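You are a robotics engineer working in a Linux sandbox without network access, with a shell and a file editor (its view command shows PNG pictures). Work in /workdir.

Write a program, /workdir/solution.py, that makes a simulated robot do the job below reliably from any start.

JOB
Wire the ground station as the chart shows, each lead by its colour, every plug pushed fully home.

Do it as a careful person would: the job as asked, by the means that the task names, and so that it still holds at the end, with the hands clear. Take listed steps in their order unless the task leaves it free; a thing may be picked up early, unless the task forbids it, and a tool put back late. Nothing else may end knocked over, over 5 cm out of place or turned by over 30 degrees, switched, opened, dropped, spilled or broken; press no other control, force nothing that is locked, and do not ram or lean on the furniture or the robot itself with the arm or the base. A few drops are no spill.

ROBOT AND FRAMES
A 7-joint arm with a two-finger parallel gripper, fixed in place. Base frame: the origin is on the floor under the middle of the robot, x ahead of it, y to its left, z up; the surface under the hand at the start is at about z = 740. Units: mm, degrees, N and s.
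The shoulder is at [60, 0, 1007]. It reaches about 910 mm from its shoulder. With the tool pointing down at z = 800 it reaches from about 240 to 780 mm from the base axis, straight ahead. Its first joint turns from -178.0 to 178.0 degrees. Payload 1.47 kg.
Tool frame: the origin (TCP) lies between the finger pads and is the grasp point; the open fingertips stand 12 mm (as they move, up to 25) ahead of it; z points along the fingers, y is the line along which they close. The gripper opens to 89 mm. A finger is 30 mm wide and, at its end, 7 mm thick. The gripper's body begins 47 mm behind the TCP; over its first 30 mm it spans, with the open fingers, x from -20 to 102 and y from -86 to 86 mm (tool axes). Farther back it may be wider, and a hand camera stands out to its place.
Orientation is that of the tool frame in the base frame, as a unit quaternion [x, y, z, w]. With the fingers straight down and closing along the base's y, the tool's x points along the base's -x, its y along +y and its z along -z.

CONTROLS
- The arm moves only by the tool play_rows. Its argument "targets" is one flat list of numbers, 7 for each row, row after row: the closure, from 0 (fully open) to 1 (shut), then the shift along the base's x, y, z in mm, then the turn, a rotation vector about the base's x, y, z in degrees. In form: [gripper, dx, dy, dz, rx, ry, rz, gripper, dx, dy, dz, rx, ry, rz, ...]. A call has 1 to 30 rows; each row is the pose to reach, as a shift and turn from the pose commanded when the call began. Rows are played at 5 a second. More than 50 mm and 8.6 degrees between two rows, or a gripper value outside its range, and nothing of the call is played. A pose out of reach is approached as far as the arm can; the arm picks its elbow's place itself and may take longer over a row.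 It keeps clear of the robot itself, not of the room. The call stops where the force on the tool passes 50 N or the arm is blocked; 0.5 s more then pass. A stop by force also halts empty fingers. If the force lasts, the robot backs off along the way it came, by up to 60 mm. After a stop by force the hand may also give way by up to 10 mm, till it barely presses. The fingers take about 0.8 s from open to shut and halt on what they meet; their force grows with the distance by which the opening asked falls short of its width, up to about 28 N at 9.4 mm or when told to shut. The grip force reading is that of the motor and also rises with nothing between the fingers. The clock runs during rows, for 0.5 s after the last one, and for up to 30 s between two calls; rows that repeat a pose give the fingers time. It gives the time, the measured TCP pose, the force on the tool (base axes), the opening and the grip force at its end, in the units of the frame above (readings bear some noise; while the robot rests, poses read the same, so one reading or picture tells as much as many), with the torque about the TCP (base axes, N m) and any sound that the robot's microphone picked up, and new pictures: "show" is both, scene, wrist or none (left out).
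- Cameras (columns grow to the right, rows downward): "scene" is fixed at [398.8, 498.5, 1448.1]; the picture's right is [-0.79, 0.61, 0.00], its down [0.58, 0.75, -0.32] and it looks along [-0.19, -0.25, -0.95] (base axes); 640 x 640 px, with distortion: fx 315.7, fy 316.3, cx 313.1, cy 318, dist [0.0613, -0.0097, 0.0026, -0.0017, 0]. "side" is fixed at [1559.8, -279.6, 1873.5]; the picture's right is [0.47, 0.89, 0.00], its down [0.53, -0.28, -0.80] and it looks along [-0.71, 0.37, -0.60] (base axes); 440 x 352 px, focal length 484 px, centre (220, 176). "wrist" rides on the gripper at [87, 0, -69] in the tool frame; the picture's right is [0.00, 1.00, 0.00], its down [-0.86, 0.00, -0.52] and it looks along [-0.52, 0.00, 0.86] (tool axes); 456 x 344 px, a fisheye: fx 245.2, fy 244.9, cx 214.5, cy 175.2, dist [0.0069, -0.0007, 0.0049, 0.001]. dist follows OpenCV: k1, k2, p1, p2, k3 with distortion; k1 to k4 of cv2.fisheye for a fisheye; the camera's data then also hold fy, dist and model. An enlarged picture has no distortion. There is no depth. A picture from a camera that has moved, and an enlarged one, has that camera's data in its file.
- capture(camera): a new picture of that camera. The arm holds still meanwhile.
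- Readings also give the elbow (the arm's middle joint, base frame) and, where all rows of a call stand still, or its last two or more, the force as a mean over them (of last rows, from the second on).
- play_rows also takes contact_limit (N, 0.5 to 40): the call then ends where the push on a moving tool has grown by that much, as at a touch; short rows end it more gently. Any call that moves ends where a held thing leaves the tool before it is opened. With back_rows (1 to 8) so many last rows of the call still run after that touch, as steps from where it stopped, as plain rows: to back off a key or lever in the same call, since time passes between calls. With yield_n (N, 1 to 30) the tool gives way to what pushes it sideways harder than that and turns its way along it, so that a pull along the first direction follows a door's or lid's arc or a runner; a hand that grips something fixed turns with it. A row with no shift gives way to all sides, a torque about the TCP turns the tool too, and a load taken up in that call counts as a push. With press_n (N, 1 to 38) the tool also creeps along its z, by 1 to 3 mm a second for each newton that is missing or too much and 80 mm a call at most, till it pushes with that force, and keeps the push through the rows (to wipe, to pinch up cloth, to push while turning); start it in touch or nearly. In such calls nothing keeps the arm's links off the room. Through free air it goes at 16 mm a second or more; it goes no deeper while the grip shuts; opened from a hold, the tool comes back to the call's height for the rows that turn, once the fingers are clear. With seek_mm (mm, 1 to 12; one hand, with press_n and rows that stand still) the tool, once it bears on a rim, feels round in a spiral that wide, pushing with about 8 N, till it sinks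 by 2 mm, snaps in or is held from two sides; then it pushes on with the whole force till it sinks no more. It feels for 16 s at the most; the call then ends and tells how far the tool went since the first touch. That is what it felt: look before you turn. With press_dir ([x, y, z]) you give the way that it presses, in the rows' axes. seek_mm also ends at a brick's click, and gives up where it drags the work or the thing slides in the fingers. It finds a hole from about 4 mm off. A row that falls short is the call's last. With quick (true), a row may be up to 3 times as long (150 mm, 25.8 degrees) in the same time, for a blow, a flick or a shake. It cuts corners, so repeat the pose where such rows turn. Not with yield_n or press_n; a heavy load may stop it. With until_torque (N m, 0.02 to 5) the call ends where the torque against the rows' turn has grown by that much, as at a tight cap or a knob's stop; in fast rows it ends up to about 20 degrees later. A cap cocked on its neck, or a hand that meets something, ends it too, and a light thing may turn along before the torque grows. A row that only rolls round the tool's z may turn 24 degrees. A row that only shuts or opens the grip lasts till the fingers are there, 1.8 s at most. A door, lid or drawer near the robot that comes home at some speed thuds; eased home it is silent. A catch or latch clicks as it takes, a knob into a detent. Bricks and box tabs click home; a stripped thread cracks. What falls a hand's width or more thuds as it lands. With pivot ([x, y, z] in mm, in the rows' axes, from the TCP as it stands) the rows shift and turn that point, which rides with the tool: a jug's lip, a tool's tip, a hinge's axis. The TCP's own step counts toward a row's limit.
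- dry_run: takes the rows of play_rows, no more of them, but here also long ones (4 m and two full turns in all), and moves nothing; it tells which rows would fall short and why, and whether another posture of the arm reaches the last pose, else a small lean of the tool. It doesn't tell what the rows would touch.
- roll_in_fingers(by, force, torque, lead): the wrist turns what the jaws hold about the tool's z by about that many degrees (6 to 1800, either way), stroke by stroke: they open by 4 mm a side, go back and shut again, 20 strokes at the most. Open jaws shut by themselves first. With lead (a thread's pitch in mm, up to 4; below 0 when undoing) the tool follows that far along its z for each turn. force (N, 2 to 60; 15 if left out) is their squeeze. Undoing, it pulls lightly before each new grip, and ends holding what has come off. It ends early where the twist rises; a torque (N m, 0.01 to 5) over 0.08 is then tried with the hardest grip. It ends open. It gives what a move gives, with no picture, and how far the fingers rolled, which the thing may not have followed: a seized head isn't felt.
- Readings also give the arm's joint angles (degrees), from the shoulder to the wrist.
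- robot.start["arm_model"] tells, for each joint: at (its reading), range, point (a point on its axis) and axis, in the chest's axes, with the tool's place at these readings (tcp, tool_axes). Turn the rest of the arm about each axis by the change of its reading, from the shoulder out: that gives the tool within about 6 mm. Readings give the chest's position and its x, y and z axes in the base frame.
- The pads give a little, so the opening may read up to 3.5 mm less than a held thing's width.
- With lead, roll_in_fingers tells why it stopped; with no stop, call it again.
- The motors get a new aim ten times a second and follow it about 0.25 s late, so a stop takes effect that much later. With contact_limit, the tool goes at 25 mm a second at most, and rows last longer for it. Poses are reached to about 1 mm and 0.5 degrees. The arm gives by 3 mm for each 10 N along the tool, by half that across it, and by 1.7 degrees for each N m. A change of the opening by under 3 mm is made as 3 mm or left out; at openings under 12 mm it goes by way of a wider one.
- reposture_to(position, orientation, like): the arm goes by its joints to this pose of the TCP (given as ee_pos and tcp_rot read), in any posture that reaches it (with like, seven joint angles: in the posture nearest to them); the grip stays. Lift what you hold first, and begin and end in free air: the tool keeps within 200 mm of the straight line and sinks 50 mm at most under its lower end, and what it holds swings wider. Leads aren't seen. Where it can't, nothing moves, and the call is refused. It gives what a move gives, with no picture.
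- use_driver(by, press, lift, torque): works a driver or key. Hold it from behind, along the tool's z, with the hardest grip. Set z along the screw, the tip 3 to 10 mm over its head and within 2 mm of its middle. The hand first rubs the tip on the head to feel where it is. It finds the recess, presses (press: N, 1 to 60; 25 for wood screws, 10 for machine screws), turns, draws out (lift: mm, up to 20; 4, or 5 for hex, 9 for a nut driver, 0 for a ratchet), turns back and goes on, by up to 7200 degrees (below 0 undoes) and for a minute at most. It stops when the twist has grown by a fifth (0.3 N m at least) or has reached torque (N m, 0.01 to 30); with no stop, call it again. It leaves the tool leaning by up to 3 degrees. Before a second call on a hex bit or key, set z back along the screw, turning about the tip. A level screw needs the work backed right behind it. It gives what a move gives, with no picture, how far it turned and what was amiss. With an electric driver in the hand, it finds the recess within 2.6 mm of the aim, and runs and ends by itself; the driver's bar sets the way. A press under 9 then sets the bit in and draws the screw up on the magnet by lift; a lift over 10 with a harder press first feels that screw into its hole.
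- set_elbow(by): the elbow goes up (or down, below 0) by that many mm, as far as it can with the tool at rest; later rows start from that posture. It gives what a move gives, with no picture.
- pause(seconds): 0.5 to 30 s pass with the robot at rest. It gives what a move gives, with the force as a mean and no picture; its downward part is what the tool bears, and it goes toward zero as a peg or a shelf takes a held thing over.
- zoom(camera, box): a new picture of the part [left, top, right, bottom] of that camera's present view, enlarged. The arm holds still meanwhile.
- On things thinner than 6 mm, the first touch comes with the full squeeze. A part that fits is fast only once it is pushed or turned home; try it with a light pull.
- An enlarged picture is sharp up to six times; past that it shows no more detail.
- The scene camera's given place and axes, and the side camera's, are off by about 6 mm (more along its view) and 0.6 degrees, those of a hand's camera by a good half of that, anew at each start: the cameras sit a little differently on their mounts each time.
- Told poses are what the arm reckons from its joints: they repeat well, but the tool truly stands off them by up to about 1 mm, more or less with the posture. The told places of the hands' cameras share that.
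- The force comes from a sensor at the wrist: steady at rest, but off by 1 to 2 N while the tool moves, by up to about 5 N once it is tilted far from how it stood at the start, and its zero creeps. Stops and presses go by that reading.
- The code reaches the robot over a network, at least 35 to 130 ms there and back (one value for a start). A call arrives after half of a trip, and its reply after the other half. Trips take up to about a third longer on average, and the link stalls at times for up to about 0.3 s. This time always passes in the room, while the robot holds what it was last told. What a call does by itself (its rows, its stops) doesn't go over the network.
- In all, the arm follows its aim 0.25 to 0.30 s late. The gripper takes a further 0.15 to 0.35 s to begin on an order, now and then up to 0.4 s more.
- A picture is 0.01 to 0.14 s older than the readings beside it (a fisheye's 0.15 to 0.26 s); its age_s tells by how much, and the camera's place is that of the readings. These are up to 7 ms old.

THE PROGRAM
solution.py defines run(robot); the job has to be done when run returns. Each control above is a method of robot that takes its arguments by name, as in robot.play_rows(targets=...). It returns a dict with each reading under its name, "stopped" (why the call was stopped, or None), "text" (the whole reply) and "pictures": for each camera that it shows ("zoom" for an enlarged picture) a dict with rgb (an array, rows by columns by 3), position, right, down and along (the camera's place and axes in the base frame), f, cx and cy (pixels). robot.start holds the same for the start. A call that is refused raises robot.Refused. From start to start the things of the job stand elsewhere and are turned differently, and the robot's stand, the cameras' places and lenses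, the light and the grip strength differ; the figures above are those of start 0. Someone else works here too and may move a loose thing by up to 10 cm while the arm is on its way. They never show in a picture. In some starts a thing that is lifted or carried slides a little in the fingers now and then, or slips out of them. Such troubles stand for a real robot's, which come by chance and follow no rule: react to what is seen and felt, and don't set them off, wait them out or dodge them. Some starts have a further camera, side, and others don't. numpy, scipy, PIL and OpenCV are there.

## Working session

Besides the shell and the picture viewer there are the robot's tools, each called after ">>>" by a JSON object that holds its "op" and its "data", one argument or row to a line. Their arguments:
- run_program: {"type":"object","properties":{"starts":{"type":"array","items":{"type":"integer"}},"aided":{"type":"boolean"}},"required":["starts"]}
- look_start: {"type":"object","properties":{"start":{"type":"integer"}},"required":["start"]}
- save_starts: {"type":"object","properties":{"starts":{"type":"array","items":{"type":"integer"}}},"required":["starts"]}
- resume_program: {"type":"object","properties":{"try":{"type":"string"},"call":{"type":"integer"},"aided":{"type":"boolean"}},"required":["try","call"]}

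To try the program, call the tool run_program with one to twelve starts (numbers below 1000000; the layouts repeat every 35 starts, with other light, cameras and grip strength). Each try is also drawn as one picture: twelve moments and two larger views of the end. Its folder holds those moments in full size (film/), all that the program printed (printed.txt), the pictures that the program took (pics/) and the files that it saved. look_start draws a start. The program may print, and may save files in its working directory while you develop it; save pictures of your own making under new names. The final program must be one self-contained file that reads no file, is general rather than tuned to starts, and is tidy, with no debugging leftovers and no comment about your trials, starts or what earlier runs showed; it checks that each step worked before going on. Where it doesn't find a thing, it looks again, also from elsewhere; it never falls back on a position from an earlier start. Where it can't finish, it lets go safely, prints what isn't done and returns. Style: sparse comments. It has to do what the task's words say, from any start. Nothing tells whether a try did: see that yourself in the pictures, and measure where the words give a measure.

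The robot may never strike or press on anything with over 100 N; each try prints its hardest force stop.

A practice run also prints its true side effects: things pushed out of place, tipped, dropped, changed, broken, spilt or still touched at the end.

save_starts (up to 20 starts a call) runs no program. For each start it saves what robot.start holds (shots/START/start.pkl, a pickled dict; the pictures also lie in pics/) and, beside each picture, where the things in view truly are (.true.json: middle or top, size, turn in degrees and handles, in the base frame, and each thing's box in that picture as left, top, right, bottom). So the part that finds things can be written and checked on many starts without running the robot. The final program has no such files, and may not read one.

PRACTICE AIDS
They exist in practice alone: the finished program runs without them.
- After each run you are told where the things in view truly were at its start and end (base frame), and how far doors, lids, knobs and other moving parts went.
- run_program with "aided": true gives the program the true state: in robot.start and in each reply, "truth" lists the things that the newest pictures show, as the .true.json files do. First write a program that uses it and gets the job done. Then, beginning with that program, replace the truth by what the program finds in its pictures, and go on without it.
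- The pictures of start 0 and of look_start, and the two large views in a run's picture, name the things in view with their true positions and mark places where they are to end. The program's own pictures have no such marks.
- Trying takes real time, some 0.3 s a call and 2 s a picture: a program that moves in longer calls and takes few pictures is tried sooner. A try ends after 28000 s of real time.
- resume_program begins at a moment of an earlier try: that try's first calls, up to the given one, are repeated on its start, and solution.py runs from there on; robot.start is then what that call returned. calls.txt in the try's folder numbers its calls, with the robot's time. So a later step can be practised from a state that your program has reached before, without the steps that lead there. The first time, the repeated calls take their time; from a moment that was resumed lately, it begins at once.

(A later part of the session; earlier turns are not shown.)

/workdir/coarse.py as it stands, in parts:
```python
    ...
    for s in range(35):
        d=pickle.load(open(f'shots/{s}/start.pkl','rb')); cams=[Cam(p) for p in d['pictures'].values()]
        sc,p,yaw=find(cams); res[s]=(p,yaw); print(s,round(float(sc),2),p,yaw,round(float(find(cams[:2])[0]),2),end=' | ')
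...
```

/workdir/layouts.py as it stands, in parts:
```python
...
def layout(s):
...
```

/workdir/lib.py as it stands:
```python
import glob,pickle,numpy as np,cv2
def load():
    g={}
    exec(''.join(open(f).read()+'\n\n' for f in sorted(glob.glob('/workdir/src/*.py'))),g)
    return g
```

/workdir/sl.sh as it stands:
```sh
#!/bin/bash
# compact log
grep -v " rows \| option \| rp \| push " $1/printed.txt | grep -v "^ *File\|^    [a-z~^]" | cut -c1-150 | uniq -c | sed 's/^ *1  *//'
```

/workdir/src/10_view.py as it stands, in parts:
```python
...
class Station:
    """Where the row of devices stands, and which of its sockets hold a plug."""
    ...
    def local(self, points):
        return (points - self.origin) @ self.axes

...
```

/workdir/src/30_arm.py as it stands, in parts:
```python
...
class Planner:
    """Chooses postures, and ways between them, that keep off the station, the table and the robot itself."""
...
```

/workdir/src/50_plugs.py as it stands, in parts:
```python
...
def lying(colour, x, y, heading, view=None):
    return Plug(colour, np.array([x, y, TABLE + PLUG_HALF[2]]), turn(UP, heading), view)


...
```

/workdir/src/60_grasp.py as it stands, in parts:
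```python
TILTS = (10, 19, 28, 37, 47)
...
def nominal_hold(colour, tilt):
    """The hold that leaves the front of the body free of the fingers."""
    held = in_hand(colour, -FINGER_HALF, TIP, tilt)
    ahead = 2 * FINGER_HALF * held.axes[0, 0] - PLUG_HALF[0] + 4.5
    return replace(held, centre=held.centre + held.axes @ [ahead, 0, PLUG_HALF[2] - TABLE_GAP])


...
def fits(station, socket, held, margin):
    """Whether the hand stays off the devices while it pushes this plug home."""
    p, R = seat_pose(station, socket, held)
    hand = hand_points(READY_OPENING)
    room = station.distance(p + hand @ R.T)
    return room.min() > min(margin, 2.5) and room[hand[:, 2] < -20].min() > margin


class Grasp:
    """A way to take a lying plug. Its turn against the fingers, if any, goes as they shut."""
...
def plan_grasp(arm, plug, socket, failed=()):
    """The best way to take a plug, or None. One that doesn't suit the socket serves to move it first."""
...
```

View /workdir/start0/pics/000_scene.png

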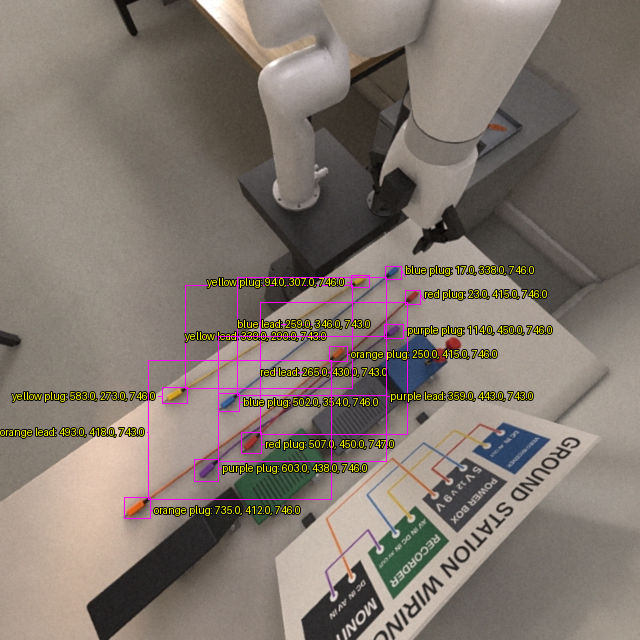

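```bash
cd /workdir && ls runs runs/011_start0 && python3 ortho.py runs/011_start0 0 12 && ./sl.sh runs/011_start0 | head -120; cat tmp/t7.py; cat layouts.py
```

```text
runs:
003_start4
004_start4
005_start4
006_start31
007_start4
008_start4
009_start0
009_start18
009_start4
010_start0
010_start18
010_start4
011_start0
011_start18
011_start4

runs/011_start0:
calls.txt
film
film.png
log.pkl
pics
printed.txt
solution.py
. rings 29 29 0.25 [308.3 489.4 740. ] 90.14 [-1.57  1.02  3.07 -0.31  0.01  0.02]
. === next yellow 1
. close yellow [-1.63  0.44  0.  ] 0.4 (10, 0, 0, 0) 0.3 clutter 0.0
. touch -0.02
. hold [-0.28 -0.34 -1.48] [-0.19  0.16 -0.05  0.06] raw [-0.26  0.27 -0.21 -0.29]
. hold [-0.33 -0.39 -1.41] [-0.21  0.16 -0.05  0.06] raw [-0.31  0.22 -0.21 -0.29]
. hold [-0.33 -0.56 -0.65] [-0.26  0.15 -0.04  0.06] raw [-0.33  0.17 -0.02  0.01]
. === next blue 6
. close blue [ 1.14 -1.79  0.  ] -0.3 (10, 0, 0, 0) 0.4 clutter 0.0
. touch -0.22
. hold [ 0.18 -1.1  -2.21] [-0.2   0.08  0.07 -0.01] raw [0.46 1.11 0.68 0.3 ]
. hold [ 0.16 -1.14 -2.14] [-0.25  0.09  0.05  0.  ] raw [0.41 1.11 0.68 0.34]
. hold [-0.38 -0.48 -0.5 ] [-0.16  0.11 -0.05  0.07] raw [-0.32  0.02 -0.12 -0.04]
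. === next red 0
. close red [-3.76  0.18  0.  ] 0.9 (28, 0, 0, 0) 1.0 clutter 0.0
. touch -0.01
. hold [-0.06 -0.72 -1.16] [-0.2   0.1  -0.04  0.08] raw [-0.24  0.21  0.14  0.16]
. hold [-0.11 -0.88 -1.38] [-0.31  0.12 -0.04  0.09] raw [-0.39  0.21  0.14  0.16]
. hold [-0.22 -0.65 -1.37] [-0.21  0.12 -0.05  0.09] raw [-0.44  0.04 -0.07 -0.05]
. === next blue 2
. close blue [-3.51 -0.65  0.  ] -0.5 (10, 0, 0, 0) 0.3 clutter 0.0
. touch -0.32
. hold [-0.44 -1.01 -1.53] [-0.17  0.06  0.09 -0.02] raw [-0.12  0.35  0.22 -0.07]
. hold [-0.51 -1.11 -1.6 ] [-0.2   0.07  0.09 -0.02] raw [-0.17  0.35  0.22 -0.07]
. hold [ 0.   -1.01  3.2 ] [-0.21  0.11 -0.05  0.11] raw [0.08 0.02 0.91 1.57]
. === next yellow 5
. close yellow [ 0.5  -1.45  0.  ] 0.4 (10, 0, 0, 0) 0.4 clutter 0.0
. touch -0.32
. hold [ 0.6  -0.39 -1.7 ] [-0.1   0.08  0.    0.01] raw [0.65 1.08 0.57 0.3 ]
. hold [ 0.51 -0.5  -1.73] [-0.21  0.15 -0.03  0.05] raw [0.51 1.12 0.53 0.34]
. hold [-0.22 -0.3  -0.17] [-0.13  0.11 -0.07  0.07] raw [-0.21  0.05 -0.08  0.06]
. === next orange 8
. close orange [ 0.02 -1.45  0.  ] 0.9 (48, 0, 0, 0) 1.9 clutter 0.0
. touch -0.27
. hold [0.73 0.15 1.78] [-0.06  0.09 -0.03  0.01] raw [0.63 0.83 0.67 0.86]
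. hold [ 0.72 -0.09  1.3 ] [-0.11  0.1   0.    0.  ] raw [0.54 0.79 0.73 0.86]
refused reposture_to it found no way there; nothing moved [626. 416. 906.] [  52.   36.  -29.   93.   82.   47. -102.]
refused reposture_to it found no way there; nothing moved [626. 416. 906.] [  70.   47.  -57.   93.   98.   62. -102.]
refused reposture_to it found no way there; nothing moved [626. 416. 906.] [  52.   36.  -29.   93.   82.   47. -102.]
refused reposture_to it found no way there; nothing moved [626. 416. 906.] [  70.   47.  -57.   93.   98.   62. -102.]
. TROUBLE no way to the pose
. === next purple 9
. close purple [-0.28 -2.19  0.  ] -0.1 (48, 8, 12, 0) 2.7 clutter 0.0
. touch -0.46
. hold [ 1.97 -1.44 -0.43] [-0.39  0.07  0.08] raw [1.24 1.65 2.36]
. hold [ 2.   -1.21 -0.11] [-0.41  0.08  0.08] raw [1.29 1.74 2.36]
      2       refused reposture_to it found no way there; nothing moved [660. 411. 834.] [  28.   50.   -5.   76.   66.   52. -108.]
. hold [-0.01 -0.06  3.31] [-0.16  0.16  0.  ] raw [-0.29  0.2  -0.23]
. === next red 3
. close red [ 0.94 -1.97  0.  ] -0.2 (19, 8, 12, 0) 2.1 clutter 0.0
. touch -0.02
      2    . hold [-0.72 -4.79 -1.4 ] [-0.27  0.04  0.12 -0.01] raw [0.21 0.81 1.77 1.71]
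. hold [-0.47 -1.18 -1.36] [-0.48  0.11 -0.01  0.07] raw [-0.7   0.08  0.04  0.01]
. === next orange 8
. close orange [-0.01 -1.72  0.  ] 0.6 (48, 8, 12, 0) 2.7 clutter 0.0
. touch -0.96
. hold [ 1.36 -0.39  0.34] [-0.13  0.07  0.03] raw [1.1  1.31 1.54]
. hold [ 1.47 -0.84 -0.4 ] [-0.21  0.07  0.06] raw [1.06 1.31 1.76]
. hold [-0.01  0.02  1.48] [-0.11  0.12 -0.  ] raw [-0.16  0.12 -0.12]
. === next purple 7
. close purple [-0.84 -0.15  0.  ] -1.7 (19, 26, 180, 22) 10.9 clutter 0.0
. close purple [1.25 2.09 0.  ] -0.7 (10, -26, 0, 22) 10.5 clutter 0.02
. close purple [-1.77 -2.12  0.  ] 0.4 (19, 26, 180, 22) 11.0 clutter 0.0
. close purple [1.67 1.52 0.  ] -2.8 (10, 26, 180, 22) 10.7 clutter 0.03
. touch -0.97
. === next orange 4
. close orange [1.53 0.99 0.  ] -0.0 (36, 0, 0, 0) 8.8 clutter 1.89
. close orange [-1.66 -0.77  0.  ] -0.1 (48, 0, -12, 0) 10.2 clutter 2.03
. close orange [-0.53  0.69  0.  ] -0.1 (42, 0, -12, 0) 8.8 clutter 1.75
. touch 0.37
. hold [-2.53 -5.81 40.  ] [-4.08  0.04  5.03 -0.05] raw [-7.45 -7.65  5.31  5.89]
. hold [-2.29 -4.29 40.  ] [-4.    0.04  4.97 -0.05] raw [-7.   -7.3   5.31  5.89]
. lay down at [  49.14 -205.      6.5 ]
. === next orange 4
. close orange [-0.74  0.86  0.  ] -4.4 (42, 0, 0, 0) 7.4 clutter 1.5
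. touch 1.79
. hold [ -5.64 -12.    25.74] [-1.42  0.01  4.18 -0.03] raw [-7.6  -8.65  0.64  0.36]
. hold [ -5.48 -12.    25.04] [-1.23  0.01  4.09 -0.03] raw [-7.25 -8.4   0.64  0.36]
. lay down at [ -43.91 -125.      6.5 ]
. === next orange 4
. close orange [-1.67  0.35  0.  ] 0.1 (10, 0, 0, 0) 0.3 clutter 0.0
. touch -0.02
. hold [-0.91  1.71 -9.21] [-0.01  0.09 -0.33  0.06] raw [-1.46 -0.21 -3.06 -4.05]
. hold [-1.23  1.19 -9.87] [-0.03  0.11 -0.38  0.07] raw [-1.56 -0.17 -3.06 -4.05]
. hold [-0.03  0.1  -0.39] [-0.05  0.09 -0.17  0.1 ] raw [-0.11  0.08 -0.27 -0.07]
. === next purple 7
. close purple [-0.87  0.24  0.  ] 0.1 (10, -16, -36, -8) 10.5 clutter 0.0
. touch -0.86
. === next purple 7
. TROUBLE the purple plug is no longer there
. === next purple 7
. close purple [-2.74  0.31  0.  ] -5.7 (10, 0, -36, 12) 9.1 clutter 0.0
. TROUBLE the purple plug is no longer there
. === next purple 7
. TROUBLE the purple plug is no longer there
. === next purple 7
. close purple [-3.02  0.28  0.  ] -6.0 (10, 0, -36, 12) 9.2 clutter 0.0
. TROUBLE no way to the pose
. === next purple 7
. TROUBLE the purple plug is no longer there
     11    . TROUBLE no place to look from
real 943 s, cpu 73 s, sim 814 s
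Traceback (most recent call last):
~~~~^^^^^
self.station.base([x, -130, 340]))
^^^^^^^^^^^^^^^^^^^^^^^^^^^^^^^^^^
<run_path>.Trouble: no place to look from
import sys,time; sys.path.insert(0,'/workdir')
from lib import *; from layouts import layout; from mont import mont
G=load(); G['trace']=print
globals().update({k:v for k,v in G.items() if not k.startswith('__')})
pairs={'red':[0,3],'orange':[4,8],'yellow':[1,5],'blue':[2,6],'purple':[7,9]}
for s in range(35):
    p,yaw,th=layout(s); st=Station(*p,yaw); lays=[]
    for c,ss in pairs.items():
        q=sorted([t for t in th if c in t['name']],key=lambda t:st.local(np.array(t['centre']))[0])
        lays.append(Lay(*[End(k,st.local(np.array(t['centre']))[:2],(level(t['yaw']+90)@st.axes)[:2]) for k,t in zip(ss,q)]))
    lays=tuple(lays); known={}; t0=time.time(); tot=trouble_ahead(lays,known); out=[]
    while any(l.sequels for l in lays):
        l,k=min(((l,k) for l in lays for k in l.sequels),key=lambda o:step_trouble(lays,*o)+trouble_ahead(advance(lays,*o),known))
        c=list(pairs)[lays.index(l)]; out.append('%s%s%.0f'%(c[0],'LR'[pairs[c].index(k)],step_trouble(lays,l,k))); lays=advance(lays,l,k)
    print(s,'%.1f'%tot,' '.join(out),'%.1fs'%(time.time()-t0))
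import pickle,json,glob,numpy as np
res=pickle.load(open('/workdir/tmp/coarse.pkl','rb'))
def layout(s):
    p,yaw=res[s%35]; p=np.array(p,float)
    if yaw==0: p=np.array([439,round((p[1]+11)/50)*50-11.])
    else: p=np.array([round((p[0]-11)/50)*50+11.,round((p[1]-492)/50)*50+492.])
    th={}
    for f in glob.glob(f'/workdir/shots/{s}/pics/*.true.json'):
        for t in json.load(open(f))['things']:
            if 'plug' in t['name']: th[(t['name'],tuple(t['centre']))]=t
    return p,yaw,list(th.values())
if __name__=='__main__':
  for s in range(35):
    p,yaw,th=layout(s); n=np.array([np.cos(np.radians(yaw)),np.sin(np.radians(yaw))]); u=np.array([n[1],-n[0]])
    out=[]
    for c in 'red yellow blue orange purple'.split():
        q=sorted([(int((t['centre'][:2]-p)@u),int(-(t['centre'][:2]-p)@n)) for t in th if c in t['name']])
        out.append(c[0]+'%d,%d %d,%d'%(*q[0],*q[1]))
    P=np.array([t['centre'][:2] for t in th]); D=np.linalg.norm(P[:,None]-P[None],axis=2)+999*np.eye(10)
    print(s,p.astype(int),' '.join(out),'dmin',int(D.min()))
```

View /workdir/tmp/m.png

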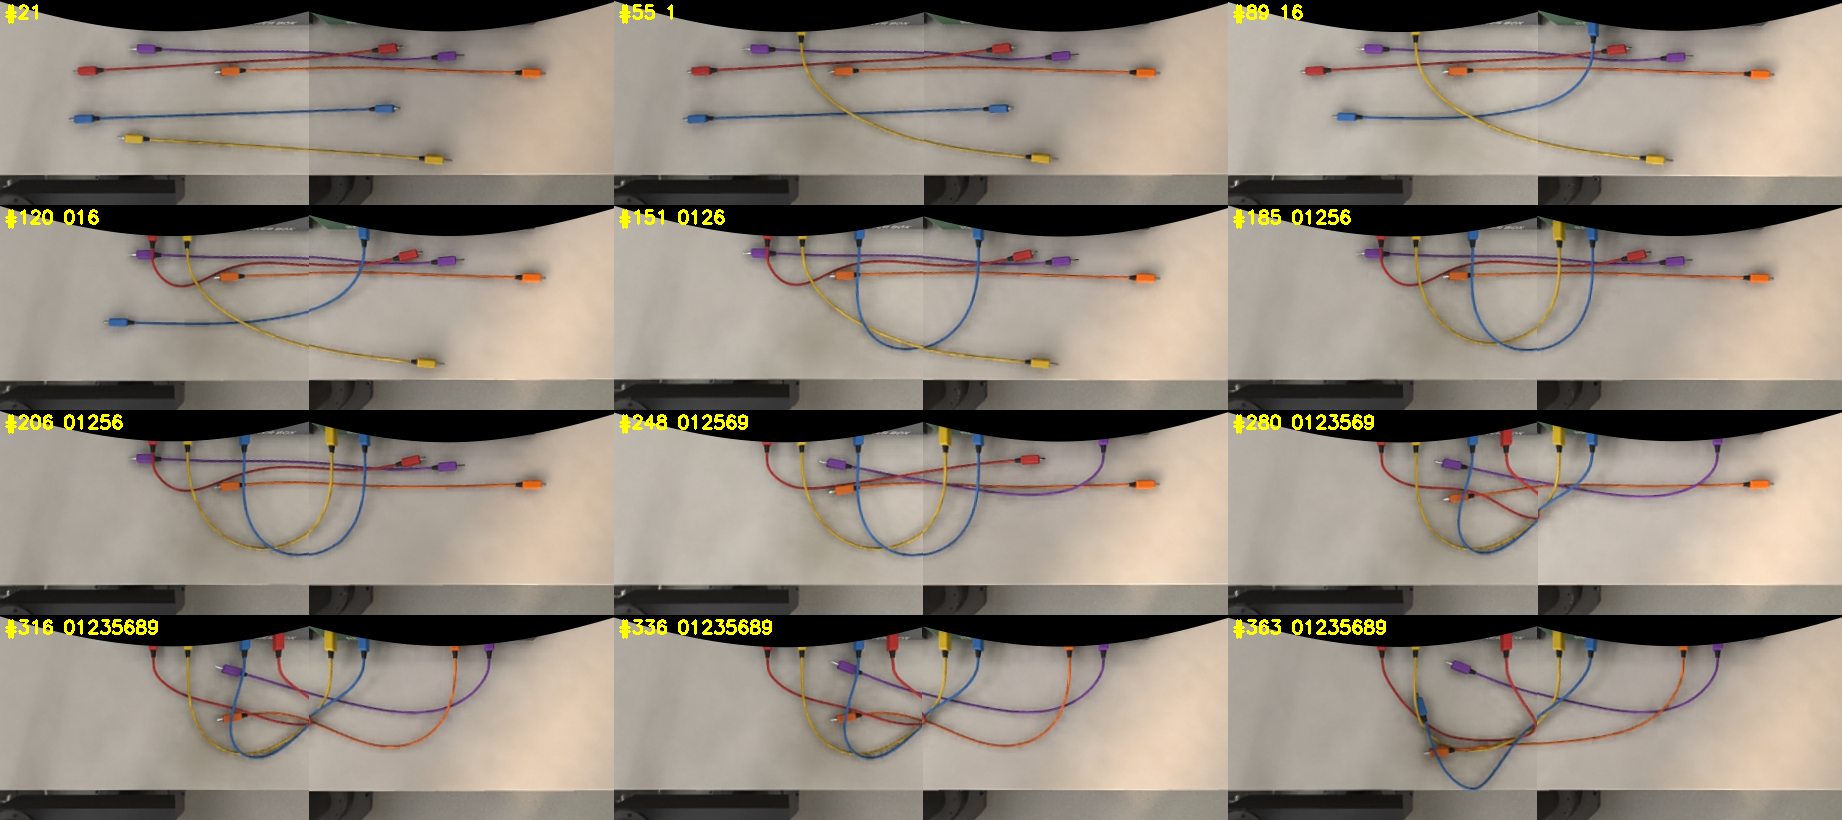

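```bash
cd /workdir && python3 tmp/t7.py; python3 layouts.py; nproc; free -g; sed -n 1,80p runs/011_start0/printed.txt | cut -c1-170
```

```text
0 11.5 rL0 rR1 yR0 yL1 pR1 pL1 oL2 oR1 bR3 bL2 0.2s
1 16.4 rL0 rR0 yL1 yR1 pR2 pL2 oR1 oL4 bR4 bL2 0.2s
2 18.7 yL0 yR0 oL4 rL1 rR4 oR1 pR2 pL4 bR2 bL2 0.2s
3 26.8 yL0 yR1 rL0 rR1 oR0 oL6 pR7 pL2 bR9 bL2 0.2s
4 22.1 rL0 rR0 oR0 oL3 pR4 pL3 yR7 yL2 bR2 bL2 0.2s
5 28.1 oR0 oL0 pR1 pL1 yL5 bL0 bR7 yR7 rL1 rR7 0.2s
6 18.9 pR0 pL0 yL1 yR2 bR1 bL1 rL0 rR2 oR5 oL7 0.2s
7 21.9 yL0 yR0 rL1 rR1 bR1 pR5 pL6 bL1 oR1 oL6 0.2s
8 24.7 bL1 yL0 yR0 rL1 rR1 bR1 oR1 oL7 pR5 pL8 0.2s
9 16.5 pR0 pL0 yL0 yR1 bL1 bR2 rL0 rR2 oR4 oL6 0.2s
10 17.1 yL0 yR0 rL1 rR1 pR1 pL3 oR3 bR2 oL6 bL2 0.2s
11 23.3 yL0 yR0 pR2 bR2 pL4 bL1 rL0 rR1 oR6 oL7 0.2s
12 20.3 yL0 yR0 pR1 pL2 bR4 oL5 bL4 rL0 rR2 oR2 0.2s
13 20.5 yL0 yR0 pR1 bR2 pL6 bL1 oL6 rL0 rR4 oR1 0.2s
14 26.5 yL0 yR0 oR0 oL1 rL1 rR5 bR3 bL8 pR1 pL8 0.2s
15 27.2 oR0 oL0 pR1 pL3 yL1 yR6 bL1 bR7 rL1 rR8 0.2s
16 15.2 yL0 yR0 oL4 oR1 rL1 rR1 pR2 pL3 bR2 bL2 0.2s
17 17.4 pR0 pL0 yL0 yR1 rL0 rR2 bR6 bL1 oR1 oL6 0.2s
18 19.5 pR0 oR0 oL0 pL3 yL1 bR1 yR7 bL1 rL1 rR5 0.2s
19 19.9 rL0 rR1 oR0 oL2 pR1 pL1 bR1 bL1 yR6 yL5 0.2s
20 17.5 pR0 pL0 yL0 yR1 bR1 oL4 bL4 rL2 rR3 oR2 0.2s
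21 24.9 oR0 oL2 yR5 yL1 rL0 rR2 bR2 bL2 pR4 pL7 0.2s
22 30.5 rL0 pR0 rR1 pL1 bR5 bL1 oR6 oL1 yR7 yL8 0.2s
23 20.2 oR0 oL0 yR2 yL1 pR2 pL6 bR3 bL1 rL1 rR5 0.2s
24 17.7 yL0 yR0 pR1 pL1 bR6 oL4 bL1 rL1 rR3 oR1 0.2s
25 23.9 oR0 oL0 yL1 yR6 pR1 pL2 bL1 bR7 rL1 rR6 0.2s
26 13.8 yL0 yR0 pR1 pL1 rL1 oL1 rR3 oR1 bR5 bL2 0.2s
27 33.1 rL0 rR0 oR2 oL3 pR1 pL2 bR13 bL1 yR6 yL5 0.2s
28 20.6 oL1 yL0 yR0 rL0 rR1 oR1 pR2 bR7 pL6 bL2 0.2s
29 22.2 yL0 yR0 bR1 bL1 rL1 rR1 oR1 oL7 pR2 pL9 0.2s
30 30.0 rL0 rR0 pR0 pL3 bR1 bL2 oR11 oL4 yR3 yL7 0.2s
31 19.1 yL0 yR0 pR1 pL1 oL2 bR2 bL1 oR5 rL1 rR7 0.2s
32 23.4 yL0 yR0 rL1 rR1 bR4 pR4 pL4 oL3 oR6 bL2 0.2s
33 20.8 pR0 pL2 yL0 yR1 bR5 bL1 rL1 rR4 oR1 oL6 0.2s
34 43.1 pR4 pL3 bL0 bR24 yL2 yR1 rL0 rR0 oR1 oL8 0.2s
0 [311 492] r-288,77 196,41 y-217,185 272,218 b-294,154 191,138 o-60,77 424,79 p-197,42 292,53 dmin 77
1 [ 439 -261] r-189,184 295,211 y-116,119 371,142 b-286,175 198,133 o-72,62 413,95 p-248,58 242,37 dmin 63
2 [211 542] r-198,171 287,191 y-76,167 412,153 b-306,82 176,137 o-105,195 364,95 p-252,134 219,56 dmin 40
3 [111 542] r-186,210 299,206 y-12,42 476,17 b-277,-2 199,79 o-110,113 375,103 p-254,112 223,20 dmin 63
4 [ 439 -111] r-213,200 272,198 y-73,156 417,163 b-295,26 179,128 o-82,30 403,54 p-219,146 250,69 dmin 54
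5 [261 492] r-213,187 271,214 y-15,24 460,139 b-139,167 345,144 o-96,58 388,60 p-256,24 231,67 dmin 76
6 [211 542] r-248,211 238,209 y-15,41 459,154 b-201,108 284,129 o-104,105 374,92 p-257,58 232,50 dmin 75
7 [211 542] r-309,136 177,126 y-47,181 442,171 b-290,51 196,62 o-86,97 399,118 p-217,27 272,36 dmin 66
8 [211 492] r-214,174 271,199 y-63,174 425,193 b-112,40 373,66 o-128,103 354,124 p-219,132 267,92 dmin 42
9 [261 492] r-211,209 274,216 y-27,165 458,114 b-184,111 299,160 o-100,103 385,87 p-233,43 254,53 dmin 61
10 [211 542] r-198,178 286,216 y-17,160 468,101 b-304,116 176,170 o-68,44 417,29 p-209,94 281,92 dmin 84
11 [111 592] r-271,205 215,213 y-116,186 371,147 b-258,139 227,147 o-123,120 361,115 p-182,48 308,34 dmin 33
12 [ 439 -261] r-265,193 220,210 y-61,183 427,192 b-166,158 319,140 o-76,52 404,127 p-209,35 281,54 dmin 68
13 [211 542] r-206,204 280,200 y-121,186 368,167 b-279,28 207,38 o-25,97 457,44 p-211,108 275,44 dmin 68
14 [261 492] r-292,169 179,50 y-116,181 372,210 b-235,25 237,133 o-55,53 428,86 p-139,86 351,91 dmin 77
15 [161 492] r-271,87 212,102 y5,176 463,80 b-198,139 287,134 o-86,53 389,147 p-302,150 171,41 dmin 70
16 [211 492] r-268,140 211,61 y-127,184 361,151 b-308,184 175,135 o-180,113 305,120 p-105,35 385,33 dmin 59
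17 [211 542] r-204,211 282,205 y-91,174 379,46 b-232,130 250,147 o-71,99 412,104 p-254,164 217,42 dmin 40
18 [161 592] r-236,179 248,220 y-46,158 442,134 b-330,128 148,49 o-170,167 315,190 p-229,95 260,81 dmin 67
19 [ 439 -161] r-187,204 299,196 y-71,182 419,173 b-310,195 172,133 o-113,33 369,97 p-318,121 168,55 dmin 74
20 [261 492] r-189,186 296,213 y-18,159 471,138 b-201,136 284,125 o-73,49 401,87 p-165,98 321,54 dmin 51
21 [161 492] r-324,140 159,147 y-62,219 423,158 b-283,66 203,57 o-173,48 312,45 p-160,98 330,95 dmin 51
22 [211 542] r-292,132 178,42 y-54,184 433,142 b-266,51 210,139 o-143,41 331,130 p-194,128 270,74 dmin 82
23 [211 542] r-287,135 190,218 y-137,219 351,202 b-311,188 171,153 o-214,196 263,116 p-231,159 251,82 dmin 36
24 [ 439 -261] r-264,118 211,202 y-113,172 377,192 b-229,186 246,135 o-37,91 448,81 p-197,89 291,42 dmin 73
25 [ 439 -261] r-287,113 196,154 y-48,157 441,181 b-196,112 289,139 o-95,58 383,143 p-293,21 196,49 dmin 69
26 [ 439 -261] r-269,150 213,199 y-98,160 392,159 b-280,80 203,125 o-30,55 452,51 p-283,34 207,49 dmin 46
27 [161 592] r-229,219 257,206 y-80,184 407,144 b-88,39 397,57 o-176,25 310,28 p-260,35 228,81 dmin 84
28 [161 542] r-268,222 217,226 y-142,185 347,214 b-241,148 245,156 o-82,42 399,109 p-275,9 213,50 dmin 74
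29 [311 492] r-245,177 239,212 y-9,181 471,93 b-275,93 208,41 o-116,125 358,41 p-150,73 332,153 dmin 61
30 [211 542] r-208,187 277,195 y-108,221 381,210 b-207,156 279,141 o-105,64 381,70 p-207,50 283,61 dmin 31
31 [ 439 -311] r-287,173 196,123 y-75,158 414,190 b-184,182 300,145 o-46,31 440,24 p-235,34 255,48 dmin 95
32 [161 542] r-248,203 238,193 y-13,125 475,98 b-271,141 197,27 o-67,47 418,31 p-217,49 270,71 dmin 66
33 [161 492] r-185,188 300,194 y-85,175 390,62 b-164,168 321,156 o-77,120 402,134 p-280,188 194,60 dmin 29
34 [211 592] r-286,204 199,223 y18,43 506,61 b-92,150 370,10 o-67,87 403,117 p-281,-4 207,22 dmin 68
2
               total        used        free      shared  buff/cache   available
Mem:               3           0           3           0           0           3
Swap:              0           0           0
      #1 2s rows [102.5, 347.6, 1029.5] [0.05, 0.09, -0.17] 20.3   
      #2 6s rp [252.0, 404.8, 918.1] [  58  -14    6  151  -30   17 -133] dq 1  
      #5 9s rp [292.7, 323.9, 827.1] [ 23  18   4 165 -48 -53 -24] dq 2  
      #9 13s rp [425.6, 434.2, 918.8] [ -4  20  50 116  18  38 104] dq 2  
      #12 15s rp [522.9, 425.2, 919.7] [  6  27  34 103  22  40  75] dq 1  
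      #15 17s rp [583.9, 433.2, 899.5] [ 24  37  16  82   9  51 120] dq 0  
   . rings 29 29 0.25 [308.3 489.4 740. ] 90.14 [-1.57  1.02  3.07 -0.31  0.01  0.02]
      #18 26s rp [308.9, 470.1, 1123.4] [-11 -18  58 109  40  62 125] dq 1  
      #20 31s rp [158.1, 285.1, 996.3] [ 58 -44   8 151  11  64 -30] dq 0  
      #22 34s rp [598.0, 286.9, 996.4] [ 26  24  -1  83  10  70 -69] dq 0  
   . option yellow [-214. -182.] 86 1 (10, 0, 0, 0) 0.3 0.3
   . option purple [289. -51.] -84 9 (48, 8, 12, 0) 3.9 3.9
   . option yellow [ 270. -216.] -94 5 (10, 0, 0, 0) 0.4 1.5
   . option blue [ 189. -135.] -89 6 (10, 0, 0, 0) 0.4 0.4
   . option purple [-194.  -39.] 89 7 (28, -8, -24, 0) 3.4 10.3
   . option orange [-60. -74.] 92 4 (10, 0, 0, 0) 4.2 5.3
   . option red [195. -38.] -83 3 (28, 8, 12, 0) 5.6 8.4
   . option blue [-294. -151.] 92 2 (10, 0, 0, 0) 0.4 3.7
   . option orange [425. -77.] -92 8 (48, 0, 0, 0) 2.0 3.4
   . option red [-289.  -74.] 93 0 (28, 0, 0, 0) 1.0 2.2
   . === next yellow 1
      #24 38s rp [104.5, 306.5, 833.1] [  77  -16    0  158   15   41 -111] dq 1  
   . close yellow [-1.63  0.44  0.  ] 0.4 (10, 0, 0, 0) 0.3 clutter 0.0
      #26 40s rows [104.4, 305.2, 808.6] [-0.3, 0.2, -0.1] 20.3   
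      #28 42s rows [105.5, 305.3, 786.3] [0.1, 0.4, 0.2] 19.9   
      #29 45s rows [105.6, 306.5, 767.2] [-0.4, 0.0, 0.4] 20.3 stopped in row 12: the force on the tool changed by as much   
   . touch -0.02
      #30 46s rows [105.2, 305.9, 768.2] [-0.1, 0.0, 0.2] 19.9   
      #31 48s rows [105.2, 305.9, 768.2] [-0.12, -0.11, 0.14] 12.7   
   . hold [-0.28 -0.34 -1.48] [-0.19  0.16 -0.05  0.06] raw [-0.26  0.27 -0.21 -0.29]
      #33 50s rows [105.4, 305.4, 818.2] [-0.1, 0.3, -0.3] 12.7   
   . hold [-0.33 -0.39 -1.41] [-0.21  0.16 -0.05  0.06] raw [-0.31  0.22 -0.21 -0.29]
      #35 53s rp [178.6, 422.1, 831.8] [ 67   1   7 144   7  24 -23] dq 9  
   . hold [-0.33 -0.56 -0.65] [-0.26  0.15 -0.04  0.06] raw [-0.33  0.17 -0.02  0.01]
      #37 55s rows [178.3, 441.1, 808.8] [0.3, 0.3, 0.0] 13.1   
      #38 56s rows [178.1, 447.9, 802.2] [0.26, 0.24, -0.08] 13.1   
      #39 58s rows [179.6, 454.6, 800.3] [1.7, 1.3, -3.5] 13.1 stopped in row 6: the force on the tool changed by as much a  
   . push (0, 0) left 10.7 [ 1.44  1.06 -3.42] [  1.21 -10.73  -2.01] 
      #40 60s rows [179.6, 454.7, 800.5] [1.23, -2.65, -3.15] 13.1   
   . push (0, 0) left 10.6 [ 0.96 -2.89 -3.07] [  1.21 -10.63  -1.81] 
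      #41 62s rows [179.2, 456.2, 800.4] [1.17, -5.36, -0.94] 12.7   
   . push (0, 0) left 9.1 [ 0.9  -5.6  -0.86] [ 0.81 -9.12 -1.91] 
      #42 63s rows [179.3, 457.8, 800.5] [1.05, -6.06, -0.74] 12.7   
   . push (0, 0) left 7.5 [ 0.78 -6.3  -0.66] [ 0.91 -7.53 -1.81] 
      #43 64s rows [179.3, 458.5, 800.6] [1.16, -8.18, 0.38] 12.7   
   . push (0, 0) left 6.8 [ 0.88 -8.42  0.46] [ 0.92 -6.83 -1.71] 
      #44 66s rows [179.2, 459.5, 800.6] [1.16, -11.47, 1.84] 12.7   
   . push (0, 0) left 5.8 [  0.87 -11.71   1.92] [ 0.82 -5.82 -1.71] 
      #45 67s rows [179.2, 460.0, 800.7] [1.09, -14.23, 3.43] 12.7   
   . push (0, 0) left 5.3 [  0.8  -14.47   3.51] [ 0.82 -5.32 -1.61] 
      #46 69s rows [179.2, 460.6, 800.8] [0.37, -16.58, 4.97] 12.7   
   . push (0, 0) left 4.7 [  0.07 -16.82   5.05] [ 0.82 -4.72 -1.51] 
      #47 70s rows [179.3, 463.1, 800.9] [0.96, -14.62, 2.88] 12.7   
   . push (0, 0) left 2.2 [  0.66 -14.86   2.96] [ 0.93 -2.23 -1.41] 
      #48 72s rows [179.3, 464.6, 801.0] [0.69, -15.31, 2.82] 12.7  snap 
   . push (0, 0) left 0.7 [  0.39 -15.55   2.9 ] [ 0.93 -0.73 -1.31] snap
      #49 73s rows [179.3, 464.6, 801.0] [1.27, -17.14, 3.47] 12.7   
      #50 75s rows [179.3, 464.6, 801.0] [0.38, -12.95, 1.64] 12.7   
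      #51 78s rows [179.3, 464.6, 801.0] [-0.06, -0.17, -0.27] 22.0   
      #52 79s rows [179.1, 466.3, 823.1] [0.0, 0.3, 0.1] 22.0   
      #53 80s rows [179.0, 445.6, 867.6] [0.0, -0.1, 0.2] 22.0   
      #54 82s rp [158.4, 284.8, 997.0] [ 69 -44   0 151   4  63 -23] dq 2  
      #56 85s rp [599.0, 286.1, 996.8] [ 38  24 -18  82  18  71 -73] dq 1  
   . option purple [290. -50.] -84 9 (48, 8, 12, 0) 3.9 3.9
   . option yellow [ 257. -214.] -94 5 (10, 0, 0, 0) 0.4 2.4
   . option purple [-195.  -39.] 88 7 (28, -8, -24, 0) 3.3 10.3
   . option blue [ 189. -135.] -88 6 (10, 0, 0, 0) 0.4 0.4
   . option orange [-61. -74.] 92 4 (10, 0, 0, 0) 4.3 5.3
   . option red [195. -38.] -83 3 (28, 8, 12, 0) 5.0 7.8
   . option blue [-295. -151.] 92 2 (10, 0, 0, 0) 0.4 3.7
   . option red [-289.  -74.] 93 0 (28, 0, 0, 0) 1.0 2.2
   . option orange [425. -77.] -93 8 (48, 0, 0, 0) 2.1 3.4
   . === next blue 6
      #58 89s rp [489.5, 355.3, 833.8] [ 58  22 -17 115   0  36  40] dq 1  
   . close blue [ 1.14 -1.79  0.  ] -0.3 (10, 0, 0, 0) 0.4 clutter 0.0
      #60 90s rows [490.7, 352.9, 807.9] [-0.5, -0.1, 0.1] 18.8   
      #62 92s rows [490.5, 353.8, 785.8] [-0.2, -0.2, 0.5] 18.8   
      #63 96s rows [490.9, 353.5, 767.0] [-0.2, -0.3, 0.8] 18.8 stopped in row 11: the force on the tool changed by as much   
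   . touch -0.22
      #64 97s rows [490.9, 353.3, 767.9] [-0.1, 0.2, 0.1] 18.8   
```

```bash
cd /workdir && cat tmp/t2.py; cat > tmp/t8.py <<'E'
import sys,time; sys.path.insert(0,'/workdir')
from lib import *; from layouts import layout
G=load(); G['trace']=print
globals().update({k:v for k,v in G.items() if not k.startswith('__')})
pairs={'red':[0,3],'orange':[4,8],'yellow':[1,5],'blue':[2,6],'purple':[7,9]}
Grasp.clutter=lambda s:0
class A: pass
st=Station(311,492,90)
for k in range(10): print(k,[t for t in TILTS if fits(st,k,nominal_hold('red',t),6)])
for s in range(35):
    p,yaw,th=layout(s); st=Station(*p,yaw); arm=A(); arm.planner=Planner(pickle.load(open(f'shots/{s}/start.pkl','rb'))); arm.planner.station=st
    out=[]
    for c,ss in pairs.items():
        q=sorted([t for t in th if c in t['name']],key=lambda t:st.local(np.array(t['centre']))[0])
        for k,t in zip(ss,q):
            pl=lying(c,*t['centre'][:2],t['yaw']+90); g=plan_grasp(arm,pl,k)
            if g is None or g.cost>3.2: out.append('%s%d(%d,%d) %s'%(c[0],k,*st.local(pl.centre)[:2],g and '%s %.1f'%(str(g.style).replace(' ',''),g.cost)))
    print(s,' | '.join(out))
E
python3 tmp/t8.py
```

```text
import sys,time; sys.path.insert(0,'/workdir')
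from lib import *; from mont import mont; from layouts import layout
G=load(); G['trace']=print
globals().update({k:v for k,v in G.items() if not k.startswith('__')})
np.set_printoptions(precision=2,suppress=True)
class Rb:
    def __init__(s,n): s.start=pickle.load(open(f'shots/{n}/start.pkl','rb'))
pairs={'red':[0,3],'orange':[4,8],'yellow':[1,5],'blue':[2,6],'purple':[7,9]}
for s in (0,4,18):
    L=pickle.load(open(f'runs/009_start{s}/log.pkl','rb'))
    arm=Arm(Rb(s)); e=L[-1][1]; st=Station(*e['station'][:3]); arm.planner.station=st
    if s==0:
        for k in range(10): print(k,[t for t in TILTS if fits(st,k,nominal_hold('red',t),6)])
    it=iter(L[-2:]); arm.aim=lambda *a:None; arm.look=lambda:(lambda e:View(e['pic'],e['fix']))(next(it)[1])
    job=Job(arm,st,pairs); t0=time.time(); ps=job.survey(); job.choose(ps); print(time.time()-t0)
0 [28, 37, 47]
1 [10, 19, 28, 37, 47]
2 [10, 19, 28, 37, 47]
3 [10, 19, 28, 37, 47]
4 [10, 19, 28, 37, 47]
5 [10, 19, 28, 37, 47]
6 [10, 19, 28, 37, 47]
7 [10, 19, 28, 37, 47]
8 [47]
9 [47]
0 
1 p9(242,-37) (47,8,24,0) 4.4
2 
3 y1(-13,-42) (10,16,180,0) 5.9 | y5(476,-17) (10,16,12,12) 7.0 | p9(223,-20) (10,16,0,-17) 6.8
4 o4(-82,-30) (10,16,180,0) 6.8
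5 y1(-16,-24) (19,-16,-12,-8) 7.6
6 p9(232,-50) (47,8,24,0) 3.6
7 p7(-217,-27) (10,0,180,12) 5.4 | p9(272,-36) (10,16,0,0) 6.2
8 b2(-112,-40) (28,-8,-24,0) 3.7
9 
10 o4(-68,-44) (47,-8,-24,0) 4.5 | o8(417,-29) (10,26,0,0) 8.8
11 p9(308,-34) (37,16,12,0) 7.4
12 p7(-209,-35) (28,-8,-24,0) 3.5
13 o8(457,-44) (47,8,12,0) 3.2 | b6(207,-38) (19,8,24,0) 3.4
14 
15 p9(171,-41) (47,8,24,0) 3.8
16 p7(-105,-35) (10,16,180,0) 5.9 | p9(385,-33) (10,26,0,0) 8.7
17 
18 
19 o4(-113,-33) (10,-16,0,0) 6.0
20 o4(-73,-49) (10,8,180,0) 4.9
21 o8(312,-45) (47,8,24,0) 3.7
22 r3(178,-42) (19,-8,180,0) 5.7
23 
24 p9(291,-42) (47,8,24,0) 3.7
25 p9(196,-49) (47,8,24,0) 3.5
26 p9(207,-49) (47,8,24,0) 3.6
27 o4(-176,-25) (19,16,180,22) 8.4 | o8(310,-28) (28,16,12,-17) 8.3 | b2(-88,-39) (10,-16,0,0) 5.9
28 p9(213,-50) (47,8,24,0) 3.6
29 
30 
31 o4(-46,-31) (10,-16,-24,0) 8.3 | o8(440,-24) (28,26,12,0) 10.3 | p9(255,-48) (47,8,24,0) 3.7
32 o4(-67,-47) (28,-8,-24,0) 3.7 | o8(418,-31) (10,26,0,0) 8.7
33 
34 y1(18,-43) (19,-8,-24,0) 3.4 | b6(370,-10) None | p9(207,-22) (19,16,0,-8) 7.6
```

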